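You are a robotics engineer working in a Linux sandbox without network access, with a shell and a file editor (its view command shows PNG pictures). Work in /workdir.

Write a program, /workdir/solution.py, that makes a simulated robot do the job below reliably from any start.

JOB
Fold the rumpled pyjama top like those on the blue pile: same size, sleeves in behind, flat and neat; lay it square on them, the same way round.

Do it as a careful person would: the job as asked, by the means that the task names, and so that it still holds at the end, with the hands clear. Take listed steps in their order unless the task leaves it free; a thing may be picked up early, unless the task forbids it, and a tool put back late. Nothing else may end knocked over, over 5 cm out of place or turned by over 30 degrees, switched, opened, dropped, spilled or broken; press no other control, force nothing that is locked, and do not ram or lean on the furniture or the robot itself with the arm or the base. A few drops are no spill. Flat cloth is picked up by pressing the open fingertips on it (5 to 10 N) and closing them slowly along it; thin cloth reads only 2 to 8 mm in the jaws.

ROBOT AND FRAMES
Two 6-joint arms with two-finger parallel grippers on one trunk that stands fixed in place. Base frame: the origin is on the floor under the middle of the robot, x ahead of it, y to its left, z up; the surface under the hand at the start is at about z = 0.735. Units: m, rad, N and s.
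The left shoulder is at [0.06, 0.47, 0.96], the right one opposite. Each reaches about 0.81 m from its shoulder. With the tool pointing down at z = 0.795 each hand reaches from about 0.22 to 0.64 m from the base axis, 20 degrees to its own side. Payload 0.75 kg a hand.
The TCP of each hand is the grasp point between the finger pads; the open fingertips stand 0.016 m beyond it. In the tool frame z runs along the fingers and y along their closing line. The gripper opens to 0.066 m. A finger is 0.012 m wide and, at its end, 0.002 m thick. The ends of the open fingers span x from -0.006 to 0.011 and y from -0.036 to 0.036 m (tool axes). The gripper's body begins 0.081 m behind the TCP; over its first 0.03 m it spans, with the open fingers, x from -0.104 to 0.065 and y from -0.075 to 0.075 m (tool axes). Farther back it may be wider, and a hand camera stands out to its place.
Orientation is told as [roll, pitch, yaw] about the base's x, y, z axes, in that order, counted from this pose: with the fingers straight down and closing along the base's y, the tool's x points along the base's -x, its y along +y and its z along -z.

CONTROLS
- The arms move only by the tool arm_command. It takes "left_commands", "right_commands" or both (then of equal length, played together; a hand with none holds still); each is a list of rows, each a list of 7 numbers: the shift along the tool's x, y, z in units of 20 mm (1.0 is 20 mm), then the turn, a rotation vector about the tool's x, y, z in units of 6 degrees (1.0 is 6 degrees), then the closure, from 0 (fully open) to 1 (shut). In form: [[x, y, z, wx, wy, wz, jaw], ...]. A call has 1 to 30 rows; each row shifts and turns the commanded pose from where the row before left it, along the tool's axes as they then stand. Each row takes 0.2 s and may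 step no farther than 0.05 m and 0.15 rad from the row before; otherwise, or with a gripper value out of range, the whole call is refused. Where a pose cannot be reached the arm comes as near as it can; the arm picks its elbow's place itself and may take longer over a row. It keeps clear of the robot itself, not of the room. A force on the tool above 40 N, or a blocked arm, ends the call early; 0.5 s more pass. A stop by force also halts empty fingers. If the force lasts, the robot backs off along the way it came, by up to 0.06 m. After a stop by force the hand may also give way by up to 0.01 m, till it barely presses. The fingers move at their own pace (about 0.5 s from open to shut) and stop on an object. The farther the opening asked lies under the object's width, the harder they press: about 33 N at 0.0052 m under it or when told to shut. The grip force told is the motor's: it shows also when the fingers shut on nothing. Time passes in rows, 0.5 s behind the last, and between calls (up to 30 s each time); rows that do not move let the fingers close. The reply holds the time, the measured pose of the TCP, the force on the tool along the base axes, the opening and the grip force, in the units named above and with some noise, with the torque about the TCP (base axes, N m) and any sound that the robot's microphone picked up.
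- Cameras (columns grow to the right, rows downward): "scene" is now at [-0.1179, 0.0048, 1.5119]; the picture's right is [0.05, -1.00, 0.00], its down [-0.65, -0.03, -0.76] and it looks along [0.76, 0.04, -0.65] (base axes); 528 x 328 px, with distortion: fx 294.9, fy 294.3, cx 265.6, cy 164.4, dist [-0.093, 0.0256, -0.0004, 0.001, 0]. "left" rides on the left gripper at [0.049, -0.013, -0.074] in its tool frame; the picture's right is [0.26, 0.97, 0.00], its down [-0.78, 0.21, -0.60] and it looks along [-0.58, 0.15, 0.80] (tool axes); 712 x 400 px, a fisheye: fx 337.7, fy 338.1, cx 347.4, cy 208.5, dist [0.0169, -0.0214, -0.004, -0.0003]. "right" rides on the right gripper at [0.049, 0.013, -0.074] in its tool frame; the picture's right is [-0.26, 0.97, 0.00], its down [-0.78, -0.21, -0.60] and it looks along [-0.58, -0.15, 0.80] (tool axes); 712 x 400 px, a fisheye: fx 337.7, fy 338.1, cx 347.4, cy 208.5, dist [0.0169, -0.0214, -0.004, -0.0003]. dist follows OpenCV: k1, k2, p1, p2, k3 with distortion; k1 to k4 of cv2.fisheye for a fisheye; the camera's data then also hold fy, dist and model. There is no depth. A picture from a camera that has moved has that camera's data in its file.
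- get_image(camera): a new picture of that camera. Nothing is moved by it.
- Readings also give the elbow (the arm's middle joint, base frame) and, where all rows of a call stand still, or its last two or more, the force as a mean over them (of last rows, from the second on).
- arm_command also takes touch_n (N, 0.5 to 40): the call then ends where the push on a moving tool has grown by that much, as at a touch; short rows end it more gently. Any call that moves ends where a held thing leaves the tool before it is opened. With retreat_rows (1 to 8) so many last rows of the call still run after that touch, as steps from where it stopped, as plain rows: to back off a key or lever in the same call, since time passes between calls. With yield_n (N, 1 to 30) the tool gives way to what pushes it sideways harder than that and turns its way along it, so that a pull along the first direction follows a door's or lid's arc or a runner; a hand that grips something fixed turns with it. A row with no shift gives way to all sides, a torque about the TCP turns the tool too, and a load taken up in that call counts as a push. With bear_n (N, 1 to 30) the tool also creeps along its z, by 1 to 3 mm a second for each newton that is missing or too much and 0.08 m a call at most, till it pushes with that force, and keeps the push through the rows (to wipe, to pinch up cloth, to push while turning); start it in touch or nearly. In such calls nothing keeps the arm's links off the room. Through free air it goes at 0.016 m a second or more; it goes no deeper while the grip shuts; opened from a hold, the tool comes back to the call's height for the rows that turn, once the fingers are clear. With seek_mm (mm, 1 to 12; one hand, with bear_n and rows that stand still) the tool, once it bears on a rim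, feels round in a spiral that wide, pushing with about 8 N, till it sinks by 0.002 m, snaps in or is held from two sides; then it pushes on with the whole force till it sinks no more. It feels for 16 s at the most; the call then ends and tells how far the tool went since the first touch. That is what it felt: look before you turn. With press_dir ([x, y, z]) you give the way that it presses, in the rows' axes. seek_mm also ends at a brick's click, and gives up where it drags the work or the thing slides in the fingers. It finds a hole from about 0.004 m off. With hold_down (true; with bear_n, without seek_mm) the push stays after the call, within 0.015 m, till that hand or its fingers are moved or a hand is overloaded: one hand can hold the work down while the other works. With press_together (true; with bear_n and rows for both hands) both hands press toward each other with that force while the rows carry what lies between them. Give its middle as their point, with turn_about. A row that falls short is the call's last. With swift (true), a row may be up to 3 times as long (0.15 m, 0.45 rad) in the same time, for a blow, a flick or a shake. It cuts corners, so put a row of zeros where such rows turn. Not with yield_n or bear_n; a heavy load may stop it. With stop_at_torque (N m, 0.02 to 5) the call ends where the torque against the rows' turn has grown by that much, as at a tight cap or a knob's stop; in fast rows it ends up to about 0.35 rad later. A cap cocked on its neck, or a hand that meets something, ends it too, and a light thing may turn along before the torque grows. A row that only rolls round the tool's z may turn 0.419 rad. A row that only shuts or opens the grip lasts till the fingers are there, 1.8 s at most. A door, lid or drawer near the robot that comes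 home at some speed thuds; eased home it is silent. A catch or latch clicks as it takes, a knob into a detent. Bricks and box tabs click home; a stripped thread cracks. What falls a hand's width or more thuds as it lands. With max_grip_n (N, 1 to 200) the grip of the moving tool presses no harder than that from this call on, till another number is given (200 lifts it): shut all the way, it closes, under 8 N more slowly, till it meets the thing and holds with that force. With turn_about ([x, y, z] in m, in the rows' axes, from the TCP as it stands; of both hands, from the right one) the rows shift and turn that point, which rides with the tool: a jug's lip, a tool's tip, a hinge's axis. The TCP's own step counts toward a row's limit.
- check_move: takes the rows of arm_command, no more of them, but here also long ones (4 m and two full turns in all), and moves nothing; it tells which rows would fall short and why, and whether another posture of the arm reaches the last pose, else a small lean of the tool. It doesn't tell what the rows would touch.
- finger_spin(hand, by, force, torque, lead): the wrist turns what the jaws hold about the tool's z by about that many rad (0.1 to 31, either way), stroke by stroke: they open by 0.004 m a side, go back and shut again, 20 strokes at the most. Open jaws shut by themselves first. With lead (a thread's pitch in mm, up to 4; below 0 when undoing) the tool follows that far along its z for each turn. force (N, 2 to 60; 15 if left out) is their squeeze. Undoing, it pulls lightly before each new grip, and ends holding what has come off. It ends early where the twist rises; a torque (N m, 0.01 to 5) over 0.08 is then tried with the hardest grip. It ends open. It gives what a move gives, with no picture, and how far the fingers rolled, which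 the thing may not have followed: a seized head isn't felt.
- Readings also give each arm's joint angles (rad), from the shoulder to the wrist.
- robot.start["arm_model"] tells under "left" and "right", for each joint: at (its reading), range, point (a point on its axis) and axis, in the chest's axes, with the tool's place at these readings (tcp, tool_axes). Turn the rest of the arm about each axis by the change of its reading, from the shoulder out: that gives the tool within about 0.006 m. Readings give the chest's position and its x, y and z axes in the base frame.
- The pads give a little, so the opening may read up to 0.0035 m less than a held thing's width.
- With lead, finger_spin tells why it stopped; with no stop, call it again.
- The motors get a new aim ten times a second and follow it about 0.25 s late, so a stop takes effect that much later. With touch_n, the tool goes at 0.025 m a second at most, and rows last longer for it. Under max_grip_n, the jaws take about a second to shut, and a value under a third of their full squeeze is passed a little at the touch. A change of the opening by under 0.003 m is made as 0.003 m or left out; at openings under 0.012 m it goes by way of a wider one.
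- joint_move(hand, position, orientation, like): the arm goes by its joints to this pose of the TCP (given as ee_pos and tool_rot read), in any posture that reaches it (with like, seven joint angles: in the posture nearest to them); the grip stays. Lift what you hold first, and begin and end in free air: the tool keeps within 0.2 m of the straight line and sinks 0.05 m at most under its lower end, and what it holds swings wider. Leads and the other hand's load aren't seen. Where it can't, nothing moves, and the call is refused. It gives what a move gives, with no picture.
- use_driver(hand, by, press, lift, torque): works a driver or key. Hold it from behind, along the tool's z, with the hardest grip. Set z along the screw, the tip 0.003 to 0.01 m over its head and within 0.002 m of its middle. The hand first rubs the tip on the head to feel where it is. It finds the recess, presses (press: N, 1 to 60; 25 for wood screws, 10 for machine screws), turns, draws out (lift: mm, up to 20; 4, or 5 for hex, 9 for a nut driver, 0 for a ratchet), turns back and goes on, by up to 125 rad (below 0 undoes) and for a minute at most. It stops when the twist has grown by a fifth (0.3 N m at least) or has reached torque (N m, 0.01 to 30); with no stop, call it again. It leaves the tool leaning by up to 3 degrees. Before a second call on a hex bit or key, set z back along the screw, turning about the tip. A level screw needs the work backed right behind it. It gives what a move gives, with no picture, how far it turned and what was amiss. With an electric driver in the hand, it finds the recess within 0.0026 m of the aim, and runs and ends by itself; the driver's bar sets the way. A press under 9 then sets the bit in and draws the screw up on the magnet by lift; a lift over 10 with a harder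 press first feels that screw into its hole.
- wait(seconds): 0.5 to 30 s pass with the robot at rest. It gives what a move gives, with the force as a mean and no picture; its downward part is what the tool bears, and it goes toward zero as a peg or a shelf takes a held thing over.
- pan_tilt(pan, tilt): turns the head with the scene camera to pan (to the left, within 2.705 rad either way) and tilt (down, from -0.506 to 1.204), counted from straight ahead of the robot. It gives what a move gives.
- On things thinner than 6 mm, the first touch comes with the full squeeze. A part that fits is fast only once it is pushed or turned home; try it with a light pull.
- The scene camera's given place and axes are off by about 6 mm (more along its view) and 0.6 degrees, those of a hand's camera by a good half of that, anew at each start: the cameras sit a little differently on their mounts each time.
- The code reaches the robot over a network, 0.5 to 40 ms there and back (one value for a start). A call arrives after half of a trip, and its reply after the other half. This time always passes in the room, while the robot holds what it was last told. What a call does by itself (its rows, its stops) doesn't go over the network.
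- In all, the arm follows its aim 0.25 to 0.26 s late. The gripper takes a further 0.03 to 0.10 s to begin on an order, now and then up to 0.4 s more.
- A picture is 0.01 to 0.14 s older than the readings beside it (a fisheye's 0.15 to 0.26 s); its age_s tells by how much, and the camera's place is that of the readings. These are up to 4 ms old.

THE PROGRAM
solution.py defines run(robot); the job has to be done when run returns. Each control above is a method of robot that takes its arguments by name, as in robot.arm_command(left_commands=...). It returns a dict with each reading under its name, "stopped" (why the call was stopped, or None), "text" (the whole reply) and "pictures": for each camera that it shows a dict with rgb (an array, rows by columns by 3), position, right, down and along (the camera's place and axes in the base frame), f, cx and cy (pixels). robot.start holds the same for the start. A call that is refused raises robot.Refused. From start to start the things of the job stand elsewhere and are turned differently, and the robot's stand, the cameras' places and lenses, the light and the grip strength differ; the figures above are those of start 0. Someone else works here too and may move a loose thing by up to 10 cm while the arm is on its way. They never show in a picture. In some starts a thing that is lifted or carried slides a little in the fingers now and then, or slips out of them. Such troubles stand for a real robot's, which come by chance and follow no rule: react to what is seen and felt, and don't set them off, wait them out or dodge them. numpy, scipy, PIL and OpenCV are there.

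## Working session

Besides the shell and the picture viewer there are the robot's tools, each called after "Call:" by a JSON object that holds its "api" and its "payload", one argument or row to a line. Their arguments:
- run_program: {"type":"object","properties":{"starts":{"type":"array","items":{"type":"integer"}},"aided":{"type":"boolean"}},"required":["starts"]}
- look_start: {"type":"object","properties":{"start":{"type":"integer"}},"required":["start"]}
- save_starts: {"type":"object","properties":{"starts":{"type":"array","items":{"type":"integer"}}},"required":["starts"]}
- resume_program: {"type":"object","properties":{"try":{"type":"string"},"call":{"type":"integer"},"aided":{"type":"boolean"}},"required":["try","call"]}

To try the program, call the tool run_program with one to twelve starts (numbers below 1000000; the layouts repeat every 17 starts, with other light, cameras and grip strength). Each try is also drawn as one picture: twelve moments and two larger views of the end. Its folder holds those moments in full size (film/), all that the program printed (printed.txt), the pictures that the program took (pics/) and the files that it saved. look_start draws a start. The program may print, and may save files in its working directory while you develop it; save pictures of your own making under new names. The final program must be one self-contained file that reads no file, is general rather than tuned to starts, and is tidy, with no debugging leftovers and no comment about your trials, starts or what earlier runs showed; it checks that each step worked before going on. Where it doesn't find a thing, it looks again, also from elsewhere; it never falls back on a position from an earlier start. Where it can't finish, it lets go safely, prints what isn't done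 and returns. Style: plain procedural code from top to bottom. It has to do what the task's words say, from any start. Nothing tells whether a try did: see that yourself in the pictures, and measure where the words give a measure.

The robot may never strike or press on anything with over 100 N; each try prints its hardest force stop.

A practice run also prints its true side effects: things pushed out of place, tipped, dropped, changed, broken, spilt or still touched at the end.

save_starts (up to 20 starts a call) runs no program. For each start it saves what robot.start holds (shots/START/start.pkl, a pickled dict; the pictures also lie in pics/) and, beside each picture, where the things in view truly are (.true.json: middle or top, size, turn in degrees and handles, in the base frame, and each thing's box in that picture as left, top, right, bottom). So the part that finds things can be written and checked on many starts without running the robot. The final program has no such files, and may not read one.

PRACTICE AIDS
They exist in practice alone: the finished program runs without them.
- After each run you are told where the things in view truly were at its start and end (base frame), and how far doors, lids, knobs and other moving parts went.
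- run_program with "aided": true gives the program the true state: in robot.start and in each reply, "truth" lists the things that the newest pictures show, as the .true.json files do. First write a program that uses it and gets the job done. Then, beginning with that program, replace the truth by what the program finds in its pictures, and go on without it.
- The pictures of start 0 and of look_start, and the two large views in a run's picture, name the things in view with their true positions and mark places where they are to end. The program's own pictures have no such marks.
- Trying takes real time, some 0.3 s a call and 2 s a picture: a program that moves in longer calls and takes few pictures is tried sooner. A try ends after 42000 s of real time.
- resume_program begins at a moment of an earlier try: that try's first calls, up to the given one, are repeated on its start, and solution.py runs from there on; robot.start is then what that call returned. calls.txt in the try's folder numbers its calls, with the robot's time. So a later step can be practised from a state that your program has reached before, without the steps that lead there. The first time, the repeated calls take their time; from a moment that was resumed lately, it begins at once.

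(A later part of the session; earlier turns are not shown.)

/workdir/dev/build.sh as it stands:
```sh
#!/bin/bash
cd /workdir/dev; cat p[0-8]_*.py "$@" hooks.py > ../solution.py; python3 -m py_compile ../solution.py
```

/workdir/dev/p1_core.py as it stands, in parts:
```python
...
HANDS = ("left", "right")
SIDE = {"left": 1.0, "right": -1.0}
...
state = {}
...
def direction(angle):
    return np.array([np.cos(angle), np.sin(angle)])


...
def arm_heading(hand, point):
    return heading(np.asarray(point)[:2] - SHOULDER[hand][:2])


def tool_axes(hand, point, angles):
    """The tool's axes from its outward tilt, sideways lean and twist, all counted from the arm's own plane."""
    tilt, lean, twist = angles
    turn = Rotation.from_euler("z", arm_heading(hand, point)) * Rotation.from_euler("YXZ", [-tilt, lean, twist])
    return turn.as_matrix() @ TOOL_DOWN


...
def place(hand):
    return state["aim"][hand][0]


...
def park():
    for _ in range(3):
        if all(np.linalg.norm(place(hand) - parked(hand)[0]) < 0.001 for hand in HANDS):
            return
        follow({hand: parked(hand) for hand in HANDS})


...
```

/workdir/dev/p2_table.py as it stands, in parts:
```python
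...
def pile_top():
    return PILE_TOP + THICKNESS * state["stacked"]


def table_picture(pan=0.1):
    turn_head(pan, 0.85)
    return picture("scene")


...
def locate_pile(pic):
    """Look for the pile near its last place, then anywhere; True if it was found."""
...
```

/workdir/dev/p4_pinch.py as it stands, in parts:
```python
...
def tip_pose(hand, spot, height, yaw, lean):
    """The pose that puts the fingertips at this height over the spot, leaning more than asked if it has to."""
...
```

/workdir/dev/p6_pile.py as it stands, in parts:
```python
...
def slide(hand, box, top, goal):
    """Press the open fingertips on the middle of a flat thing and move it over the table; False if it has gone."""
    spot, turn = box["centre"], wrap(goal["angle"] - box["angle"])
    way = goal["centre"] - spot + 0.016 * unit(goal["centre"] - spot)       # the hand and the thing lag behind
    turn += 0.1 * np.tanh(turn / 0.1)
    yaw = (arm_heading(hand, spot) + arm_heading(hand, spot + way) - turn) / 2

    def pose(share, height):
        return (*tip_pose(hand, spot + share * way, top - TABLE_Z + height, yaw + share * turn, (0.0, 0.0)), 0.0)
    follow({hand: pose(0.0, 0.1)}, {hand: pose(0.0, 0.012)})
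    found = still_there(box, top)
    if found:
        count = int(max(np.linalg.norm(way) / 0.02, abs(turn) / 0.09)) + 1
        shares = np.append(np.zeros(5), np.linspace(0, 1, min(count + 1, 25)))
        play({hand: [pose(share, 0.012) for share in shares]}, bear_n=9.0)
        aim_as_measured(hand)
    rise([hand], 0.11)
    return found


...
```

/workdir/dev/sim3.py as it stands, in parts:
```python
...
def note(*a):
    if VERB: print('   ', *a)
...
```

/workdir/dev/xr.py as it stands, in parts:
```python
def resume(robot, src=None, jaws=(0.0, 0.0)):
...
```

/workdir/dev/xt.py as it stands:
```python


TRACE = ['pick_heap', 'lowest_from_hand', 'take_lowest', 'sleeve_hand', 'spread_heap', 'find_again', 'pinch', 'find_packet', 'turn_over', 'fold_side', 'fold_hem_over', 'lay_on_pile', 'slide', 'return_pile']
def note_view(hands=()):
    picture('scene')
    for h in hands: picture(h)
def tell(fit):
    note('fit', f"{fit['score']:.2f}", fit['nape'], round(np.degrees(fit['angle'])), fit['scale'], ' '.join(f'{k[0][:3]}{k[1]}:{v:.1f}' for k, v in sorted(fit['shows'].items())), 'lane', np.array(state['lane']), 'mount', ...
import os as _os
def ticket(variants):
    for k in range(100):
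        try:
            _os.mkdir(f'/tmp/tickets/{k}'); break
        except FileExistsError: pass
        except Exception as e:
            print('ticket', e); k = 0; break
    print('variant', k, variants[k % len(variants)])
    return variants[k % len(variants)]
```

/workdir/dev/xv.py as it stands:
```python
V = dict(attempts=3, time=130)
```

View /workdir/pics/a.png

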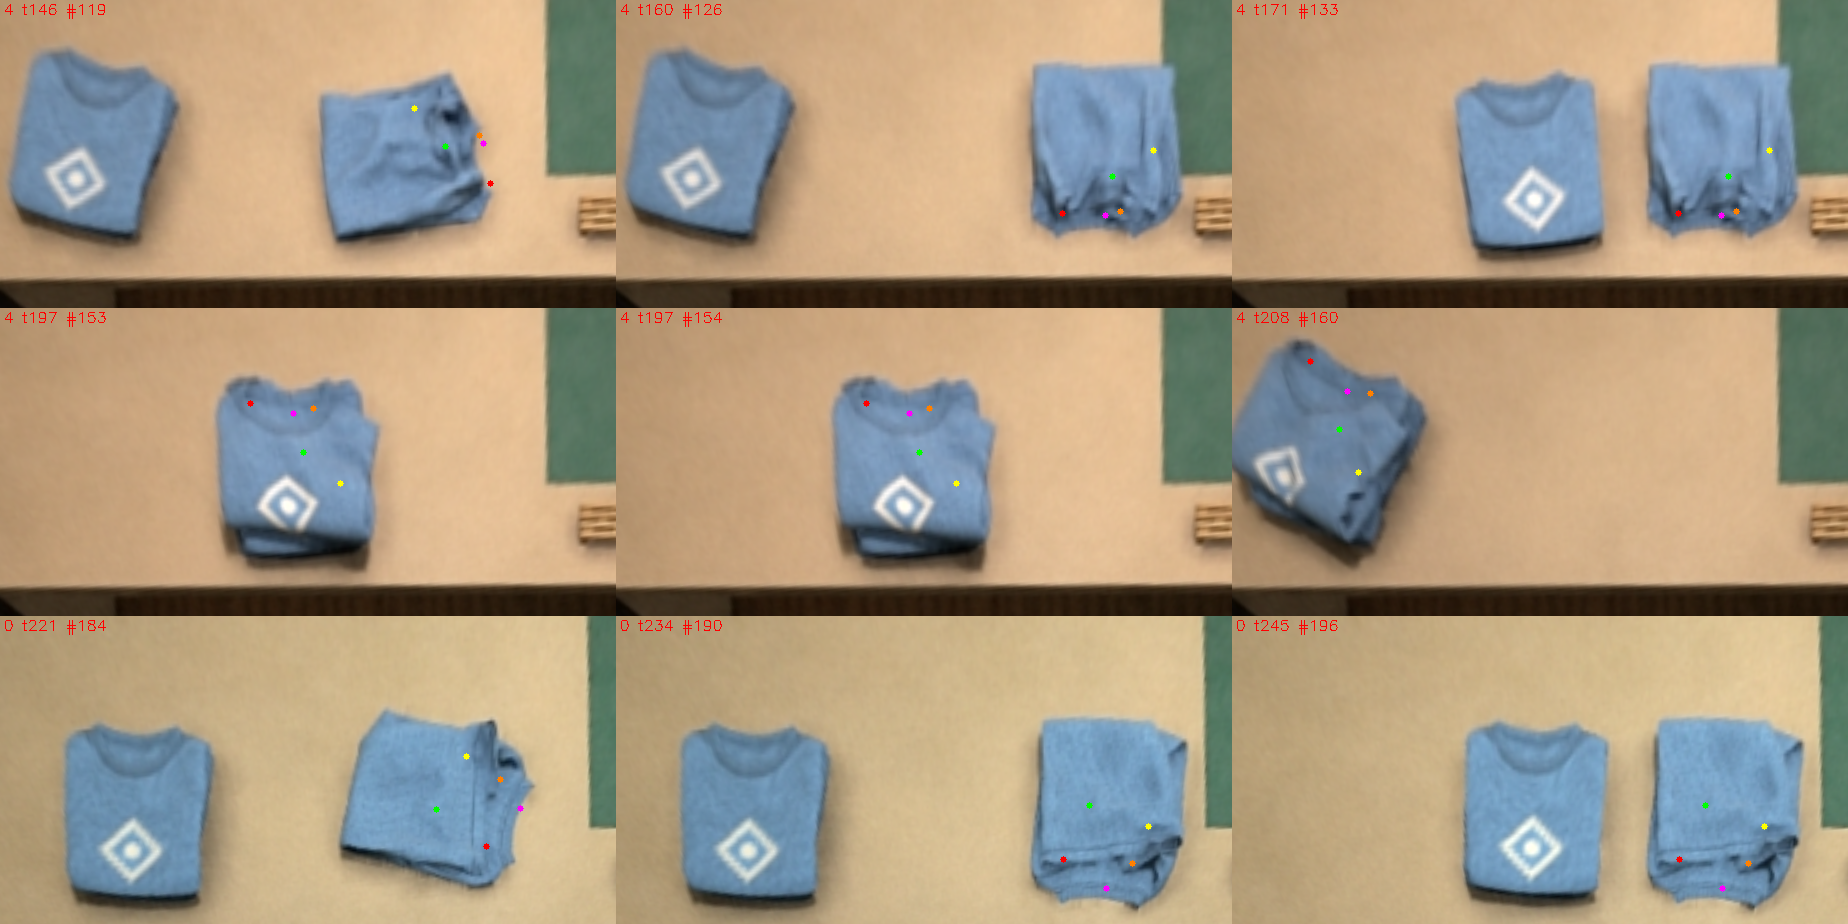

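```bash
cd /workdir/dev; sed -i 's/bear_n=9.0)/bear_n=V.get("press", 9.0))/' p6_pile.py; cat > x11.py <<'E'
def can(*legs):
    cmd = {}
    for hand in legs[0]:
        p0, a0 = place(hand), tool_axes(hand, *state['aim'][hand]); rows = []
        for leg in legs:
            p1, a1 = leg[hand][0], tool_axes(hand, *leg[hand][:2])
            rows.append([float(v) for v in (*(a0.T @ (p1 - p0) / 0.02), *(Rotation.from_matrix(a0.T @ a1).as_rotvec() / np.radians(6)), 0.9)])
            p0, a0 = p1, a1
        cmd[hand + '_commands'] = rows
    return state['robot'].check_move(**cmd)['text']
def least(f, lo, hi, word):
    for _ in range(5):
        mid = (lo + hi) / 2
        if word in f(mid): lo = mid
        else: hi = mid
    return round(hi * 1000)
def run(robot):
    resume(robot, '027_start10'); state['stacked'] = True; park()
    R = np.radians
    def pair(edge, y, h, s, yr, lr, yl, ll):
        a, b = np.array([edge + 0.075, y]), np.array([edge + 0.075 + s, y])
        lr = lr * direction(arm_heading('right', a)) if np.isscalar(lr) else lr
        ll = ll * direction(arm_heading('left', b)) if np.isscalar(ll) else ll
        return {'right': tip_pose('right', a, h, R(yr), lr), 'left': tip_pose('left', b, h, R(yl), ll)}
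    def f(*a):
        def g(s):
            goal = pair(*a[:3], s, *a[3:])
            return can({h: (goal[h][0] + [0, 0.15 * SIDE[h], 0.05], goal[h][1]) for h in HANDS}, goal)
        return g
    note(f(0.25, 0.02, 0.14, 0, 0.2, 0, 0.2)(0.1)); note(f(0.25, 0.02, 0.14, 0, 0.2, 0, 0.2)(0.2))
    for y, h in ((0.17, 0.225), (0.03, 0.14), (-0.065, 0.024)):
        for lr, ll in ((0.2, 0.2), (0.5, 0.2), (0.5, 0.5), ((0.45, 0.2), 0.2), (0.5, (0.1, -0.5))):
            note(y, lr, ll, [[least(f(edge, y, h, yr, lr, 0, ll), 0.04, 0.2, 'other arm') for yr in (45, 20, 0, -20, -45, 150)] for edge in (0.25, 0.3)])
    for hand, y in (('left', 0.14), ('right', -0.22), ('right', -0.3), ('left', -0.06)):
        note(hand, y, [[least(lambda x: can({hand: tip_pose(hand, (x, y), 0.018, yaw, (p, 0))}), 0.16, 0.36, 'body') for p in (0.0, 0.2, 0.35, 0.5)] for yaw in (0, np.pi / 2 * SIDE[hand], -np.pi / 2 * SIDE[hand])])
    V['press'] = 15.0
    locate_pile(table_picture())
    slide('left', state['pile'], pile_top(), dict(centre=np.array([0.468, 0.332]), angle=0.5)); park(); locate_pile(table_picture())
    slide('left', state['pile'], pile_top(), dict(centre=np.array([0.39, 0.1]), angle=0.0)); park(); locate_pile(table_picture())
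E
./build.sh xr.py xt.py xv.py x11.py; tail -1 ../runs/027_start10/calls.txt
```

```text
137 205.2 s get_image
```

```bash
cd /workdir/dev; ls; cat x11.py; cat xr.py; cat build.sh
```

```text
air.py
air2.py
all.py
base0.py
base1.py
build.sh
ev.sh
fake.py
grid.py
hooks.py
lg.sh
look.py
mont.py
old
p1_core.py
p2_table.py
p2_zfit.py
p3_air.py
p4_pinch.py
p5_fold.py
p6_pile.py
p8_begin.py
rl.sh
seq.py
sim1.py
sim2.py
sim3.py
sm.sh
sv.py
tst.py
two.py
x10.py
x11.py
x4.py
x5.py
x6.py
x7.py
x8.py
x9.py
xc.py
xr.py
xt.py
xv.py
zoom.py
def can(*legs):
    cmd = {}
    for hand in legs[0]:
        p0, a0 = place(hand), tool_axes(hand, *state['aim'][hand]); rows = []
        for leg in legs:
            p1, a1 = leg[hand][0], tool_axes(hand, *leg[hand][:2])
            rows.append([float(v) for v in (*(a0.T @ (p1 - p0) / 0.02), *(Rotation.from_matrix(a0.T @ a1).as_rotvec() / np.radians(6)), 0.9)])
            p0, a0 = p1, a1
        cmd[hand + '_commands'] = rows
    return state['robot'].check_move(**cmd)['text']
def least(f, lo, hi, word):
    for _ in range(5):
        mid = (lo + hi) / 2
        if word in f(mid): lo = mid
        else: hi = mid
    return round(hi * 1000)
def run(robot):
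    resume(robot, '027_start10'); state['stacked'] = True; park()
    R = np.radians
    def pair(edge, y, h, s, yr, lr, yl, ll):
        a, b = np.array([edge + 0.075, y]), np.array([edge + 0.075 + s, y])
        lr = lr * direction(arm_heading('right', a)) if np.isscalar(lr) else lr
        ll = ll * direction(arm_heading('left', b)) if np.isscalar(ll) else ll
        return {'right': tip_pose('right', a, h, R(yr), lr), 'left': tip_pose('left', b, h, R(yl), ll)}
    def f(*a):
        def g(s):
            goal = pair(*a[:3], s, *a[3:])
            return can({h: (goal[h][0] + [0, 0.15 * SIDE[h], 0.05], goal[h][1]) for h in HANDS}, goal)
        return g
    note(f(0.25, 0.02, 0.14, 0, 0.2, 0, 0.2)(0.1)); note(f(0.25, 0.02, 0.14, 0, 0.2, 0, 0.2)(0.2))
    for y, h in ((0.17, 0.225), (0.03, 0.14), (-0.065, 0.024)):
        for lr, ll in ((0.2, 0.2), (0.5, 0.2), (0.5, 0.5), ((0.45, 0.2), 0.2), (0.5, (0.1, -0.5))):
            note(y, lr, ll, [[least(f(edge, y, h, yr, lr, 0, ll), 0.04, 0.2, 'other arm') for yr in (45, 20, 0, -20, -45, 150)] for edge in (0.25, 0.3)])
    for hand, y in (('left', 0.14), ('right', -0.22), ('right', -0.3), ('left', -0.06)):
        note(hand, y, [[least(lambda x: can({hand: tip_pose(hand, (x, y), 0.018, yaw, (p, 0))}), 0.16, 0.36, 'body') for p in (0.0, 0.2, 0.35, 0.5)] for yaw in (0, np.pi / 2 * SIDE[hand], -np.pi / 2 * SIDE[hand])])
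    V['press'] = 15.0
    locate_pile(table_picture())
    slide('left', state['pile'], pile_top(), dict(centre=np.array([0.468, 0.332]), angle=0.5)); park(); locate_pile(table_picture())
    slide('left', state['pile'], pile_top(), dict(centre=np.array([0.39, 0.1]), angle=0.0)); park(); locate_pile(table_picture())


def resume(robot, src=None, jaws=(0.0, 0.0)):
    state.clear()
    try:
        state.update(_pickle.load(open(f'/workdir/runs/{src}/state.pkl', 'rb')))
    except Exception as e:
        print('no state', e)
        state.update(cast={}, edge=0.25)
    state.update(robot=robot, reading=robot.start, aim={}, jaw=dict(zip(HANDS, jaws)))
    state.setdefault('home', None); state.setdefault('stacked', False)
    state.pop('head', None)
    for hand in HANDS:
        aim_as_measured(hand)
    if not state['cast']:
        for c in ('scene',) + HANDS: learn_table_colour(picture(c))
def corners():
    table_picture()
    return np.array(state['truth']['own_corners'])[:, :2]
def away(hands=HANDS):
    follow({h: (place(h) + 0.1 * UP, angles_of(h)) for h in hands}, {h: (np.array([0.36, SIDE[h] * 0.36, 1.02]), tilted(0.2), 0.0) for h in hands})
def carry(goals, height):
    """fingertips to the spots at that height, keeping the tool's yaw"""
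    leg = {}
    for h, spot in goals.items():
        closing = heading(tool_axes(h, *state['aim'][h])[:, 1])
        ang = pinch_angles(h, spot, closing, angles_of(h)[2])
        if ang is None: ang = angles_of(h)
        leg[h] = (over(h, spot, ang, height), ang)
    return leg
#!/bin/bash
cd /workdir/dev; cat p[0-8]_*.py "$@" hooks.py > ../solution.py; python3 -m py_compile ../solution.py
```

Call:
{"api": "resume_program", "payload": {
  "try": "027_start10",
  "call": 137,
  "aided": true
}}

```text
start 10: the program ran to its end; ended at 237 s after 1157 calls; force stops 0; side effects: pj pile was pushed out of place; picture: runs/029_start10/film.png
truly, at the start (base frame, m): rumpled pyjama top middle [0.475, -0.005, 0.757], its own corners (two of the hem, then the upper outer ends) [[0.427, -0.033, 0.738], [0.478, 0.001, 0.737], [0.514, -0.063, 0.736], [0.42, 0.105, 0.736]], the middle of its top edge [0.517, 0.035, 0.737], 22% lying open; folded pyjama top middle [0.478, 0.344, 0.766], turned -59.0 degrees; folded pyjama top middle [0.484, 0.349, 0.745], turned -61.0 degrees; slatted drainer middle [0.32, -0.355, 0.744], turned 0.0 degrees; pink soap middle [0.32, -0.47, 0.747], turned 0.0 degrees
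truly, at the end (base frame, m): rumpled pyjama top middle [0.392, 0.092, 0.788], its own corners (two of the hem, then the upper outer ends) [[0.504, 0.144, 0.783], [0.501, 0.058, 0.786], [0.379, 0.114, 0.782], [0.375, 0.064, 0.786]], the middle of its top edge [0.484, 0.102, 0.782], 30% lying open; pink soap middle [0.32, -0.47, 0.747], turned 0.0 degrees; soap dish middle [0.32, -0.595, 0.75], turned 0.0 degrees; slatted drainer middle [0.32, -0.355, 0.744], turned 0.0 degrees; soap lid middle [0.32, -0.72, 0.759], turned 0.0 degrees
```

```bash
cd /workdir/dev; cat ../runs/029_start10/log.txt | cut -c1-400 | tail -60; cat hooks.py xt.py xv.py
```

```text
 205.9   148   #1 1  l[0.241 0.5   1.03 ] e[1. 0. 0.] F[10.  0.  4.] w66.0 q4=-0.0 r[ 0.24  -0.502  1.032] e[-0. -2.  2.] F[ 6. -1.  1.] w65.8 q4=0.0
 205.9   148 left hand would fall short: row 2 (row 2: the arm would meet the other arm; short by 0.008 m and 0.017 rad; another posture of the arm reaches the last pose)
 205.9   148 every row is in reach
 205.9   155 0.17 0.2 0.2 [[45, 45, 45, 45, 45, 45], [45, 45, 45, 45, 45, 45]]
 205.9   161 0.17 0.5 0.2 [[45, 45, 45, 45, 45, 45], [45, 45, 45, 45, 45, 45]]
 205.9   167 0.17 0.5 0.5 [[45, 45, 45, 45, 45, 45], [45, 45, 45, 45, 45, 45]]
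 205.9   174 0.17 (0.45, 0.2) 0.2 [[45, 45, 45, 45, 45, 45], [45, 45, 45, 45, 45, 45]]
 205.9   180 0.17 0.5 (0.1, -0.5) [[45, 45, 45, 45, 45, 45], [45, 45, 45, 45, 45, 45]]
 205.9   186 0.03 0.2 0.2 [[130, 135, 120, 50, 50, 50], [135, 145, 70, 50, 45, 45]]
 205.9   192 0.03 0.5 0.2 [[100, 100, 45, 45, 45, 45], [100, 60, 45, 45, 45, 45]]
 205.9   199 0.03 0.5 0.5 [[95, 45, 45, 45, 45, 45], [70, 45, 45, 45, 45, 45]]
 205.9   205 0.03 (0.45, 0.2) 0.2 [[80, 80, 60, 45, 45, 45], [80, 80, 45, 45, 45, 45]]
 205.9   210 0.03 0.5 (0.1, -0.5) [[45, 45, 45, 45, 45, 45], [45, 45, 45, 45, 45, 45]]
 205.9   217 -0.065 0.2 0.2 [[140, 135, 80, 45, 45, 45], [160, 145, 45, 45, 45, 45]]
 205.9   223 -0.065 0.5 0.2 [[90, 100, 45, 45, 45, 45], [80, 45, 45, 45, 45, 45]]
 205.9   229 -0.065 0.5 0.5 [[75, 45, 45, 45, 45, 45], [90, 45, 45, 45, 45, 45]]
 205.9   236 -0.065 (0.45, 0.2) 0.2 [[85, 90, 75, 45, 45, 45], [80, 75, 45, 45, 45, 45]]
 205.9   241 -0.065 0.5 (0.1, -0.5) [[45, 45, 45, 45, 45, 45], [45, 45, 45, 45, 45, 45]]
 205.9   248 left 0.14 [[204, 254, 272, 285], [241, 272, 266, 248], [241, 272, 291, 304]]
 205.9   253 right -0.22 [[204, 254, 272, 279], [235, 266, 260, 241], [241, 272, 285, 298]]
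 205.9   257 right -0.3 [[204, 254, 266, 279], [241, 272, 260, 254], [241, 272, 285, 298]]
 205.9   262 left -0.06 [[204, 254, 272, 285], [241, 272, 285, 291], [241, 272, 285, 304]]
 214.6   263   #1145 pic ['171_scene'] [[0.497, 0.155, 0.784], [0.497, 0.068, 0.787], [0.374, 0.121, 0.781], [0.371, 0.072, 0.788]] [0.478, 0.112, 0.782] 0.3 pile
 214.6   263 pile {'score': np.float32(1.4318922), 'centre': array([0.388, 0.104]), 'angle': np.float64(0.0)}
 218.1   266   #1146 13  l[0.39  0.104 0.823] e[0. 2. 5.] F[ 3. -3.  4.] w66.0 q4=-0.0
 218.1   266   #1147 pic ['171_scene'] [[0.497, 0.155, 0.784], [0.497, 0.068, 0.787], [0.374, 0.121, 0.781], [0.371, 0.072, 0.788]] [0.478, 0.112, 0.782] 0.3 pile (0.393, 0.106, 0.766, 0.0) (0.404, 0.11, 0.745, -3.0)
 218.1   266 bare 0 1840
 222.4   314   #1148 19  l[0.481 0.333 0.798] e[  5. -14. -20.] F[  5. -12.  19.] w65.8 q4=0.0
 223.6   325   #1149 3  l[0.474 0.348 0.874] e[ -7.  15. -34.] F[-2. -0. -8.] w66.0 q4=-0.0
 223.6   325 < slide (left, {score:1.432, centre:[0.388 0.104], angle:0.000}, 0.790, {centre:[0.468 0.332], angle:0.500}) -> True
 225.5   326   #1150 7  l[0.242 0.502 1.03 ] e[ 2.  2. -0.] F[8. 0. 4.] w66.0 q4=-0.0 r[ 0.24  -0.502  1.032] e[-0. -2.  2.] F[ 7. -1.  0.] w65.8 q4=0.0
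 225.5   327   #1151 pic ['171_scene'] [[0.538, 0.443, 0.783], [0.583, 0.368, 0.785], [0.45, 0.348, 0.782], [0.475, 0.306, 0.785]] [0.544, 0.398, 0.782] 0.3 pile (0.474, 0.343, 0.766, 31.0) (0.48, 0.349, 0.745, 28.0)
 225.5   327 pile {'score': np.float32(0.09497078), 'centre': array([0.412, 0.22 ]), 'angle': np.float64(-0.47123889803846897)}
 225.5   328 pile {'score': np.float32(1.3925511), 'centre': array([0.464, 0.332]), 'angle': np.float64(0.5235987755982987)}
 228.5   330   #1152 9  l[0.46  0.349 0.81 ] e[-6. 18. -8.] F[ 2. -1.  4.] w66.0 q4=-0.0
 228.5   331   #1153 pic ['171_scene'] [[0.538, 0.443, 0.783], [0.583, 0.368, 0.785], [0.45, 0.348, 0.782], [0.475, 0.306, 0.785]] [0.544, 0.398, 0.782] 0.3 pile (0.474, 0.343, 0.766, 31.0) (0.48, 0.349, 0.745, 28.0)
 228.5   331 bare 0 1629
 232.9   381   #1154 19  l[0.396 0.106 0.799] e[ 10.  24. -19.] F[-6. 17. 21.] w65.3 q4=-0.0
 234.0   393   #1155 3  l[0.381 0.102 0.867] e[-16.  -4. -41.] F[-0.  2. -7.] w66.0 q4=0.0
 234.0   393 < slide (left, {score:1.393, centre:[0.464 0.332], angle:0.524}, 0.790, {centre:[0.39 0.1 ], angle:0.000}) -> True
 236.7   395   #1156 11  l[0.245 0.491 1.022] e[ 5. -9. -8.] F[7. 1. 1.] w66.0 q4=-0.0 r[ 0.24  -0.502  1.032] e[-0. -2.  2.] F[ 6. -2.  0.] w65.8 q4=0.0
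 236.7   396   #1157 pic ['171_scene'] [[0.504, 0.144, 0.783], [0.501, 0.058, 0.786], [0.379, 0.114, 0.782], [0.375, 0.064, 0.786]] [0.484, 0.102, 0.782] 0.3 pile
 236.7   396 pile {'score': np.float32(0.10283852), 'centre': array([0.4  , 0.232]), 'angle': np.float64(0.026179938779914647)}
 236.7   396 pile {'score': np.float32(1.4125488), 'centre': array([0.388, 0.092]), 'angle': np.float64(-0.08726646259971638)}


# ======== dev hooks
import time as _time, pickle as _pickle
_LOG = open('log.txt', 'w')
_T0 = _time.time()
np.set_printoptions(precision=3, suppress=True, linewidth=220)
def note(*a):
    print(f"{state['reading']['t']:6.1f} {_time.time()-_T0:5.0f}", *a, file=_LOG, flush=True)
def _short(v):
    if isinstance(v, np.ndarray): return str(v) if v.size < 10 else f'<{v.shape}>'
    if isinstance(v, dict): return '<pic>' if 'rgb' in v else '{' + ', '.join(f'{k}:{_short(x)}' for k, x in v.items()) + '}'
    if isinstance(v, (list, tuple)): return '(' + ', '.join(_short(x) for x in v[:8]) + ')'
    if isinstance(v, (float, np.floating)): return f'{v:.3f}'
    return str(v)
def _trace(name):
    f = globals()[name]
    def g(*a, **k):
        r = f(*a, **k)
        note('<', name, _short(a)[:150], '->', _short(r)[:400])
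        return r
    globals()[name] = g
class _Spy:
    def __init__(self, robot): self.robot, self.start, self.Refused, self.n = robot, robot.start, robot.Refused, 0
    def __getattr__(self, name):
        def call(**k):
            r = getattr(self.robot, name)(**k); self.n += 1
            if name == 'get_image':
                T = [t for t in r.get('truth', []) if 'rumpled py' in t['name']]
                if T: state['truth'] = T[0]
                P = [t for t in r.get('truth', []) if t['name'].startswith('folded py')]
                if P: state['true_pile'] = P
                import glob, os
                last = sorted(glob.glob('pics/*' + k['camera'] + '.png'))[-1:]
                note(f'  #{self.n} pic', [os.path.basename(x)[:-4] for x in last], *([T[0].get('own_corners'), T[0].get('neck'), T[0].get('lies_open')] if T else []), *(['pile'] + [(*t['centre'], t['yaw'] + 90) for t in P] if k['camera'] == 'scene' else []))
            elif name == 'arm_command':
                s = ''
                for h in HANDS:
                    if h + '_commands' in k:
                        p = np.array(r[h + '_ee_pos'])
                        s += f" {h[0]}{p} e{np.round((p - state['aim'][h][0]) * 1000)} F{np.round(r[h + '_contact_force'])} w{r[h + '_width'] * 1000:.1f} q4={r[h + '_joint angles'][4]:.1f}"
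                extra = [l for l in r['text'].split('\n') if not l.startswith(('left_', 'right_', 'chest', 'head', 't:', 'left joints', 'right joints', 'stops so'))]
                state['reading'] = r
                note(f'  #{self.n}', len(next(v for q, v in k.items() if 'commands' in q)), s, *(['!!'] + extra if extra else []))
            return r
        return call
_run = run
def run(robot):
    for n in TRACE: _trace(n)
    try:
        _run(_Spy(robot))
    except Exception:
        import traceback
        note(traceback.format_exc()); print('EXC', traceback.format_exc().splitlines()[-1][:150])
    finally:
        _pickle.dump({k: v for k, v in state.items() if k != 'robot'}, open('state.pkl', 'wb'))


TRACE = ['pick_heap', 'lowest_from_hand', 'take_lowest', 'sleeve_hand', 'spread_heap', 'find_again', 'pinch', 'find_packet', 'turn_over', 'fold_side', 'fold_hem_over', 'lay_on_pile', 'slide', 'return_pile']
def note_view(hands=()):
    picture('scene')
    for h in hands: picture(h)
def tell(fit):
    note('fit', f"{fit['score']:.2f}", fit['nape'], round(np.degrees(fit['angle'])), fit['scale'], ' '.join(f'{k[0][:3]}{k[1]}:{v:.1f}' for k, v in sorted(fit['shows'].items())), 'lane', np.array(state['lane']), 'mount', state['mount'])
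import os as _os
def ticket(variants):
    for k in range(100):
        try:
            _os.mkdir(f'/tmp/tickets/{k}'); break
        except FileExistsError: pass
        except Exception as e:
            print('ticket', e); k = 0; break
    print('variant', k, variants[k % len(variants)])
    return variants[k % len(variants)]
V = dict(attempts=3, time=130)
```

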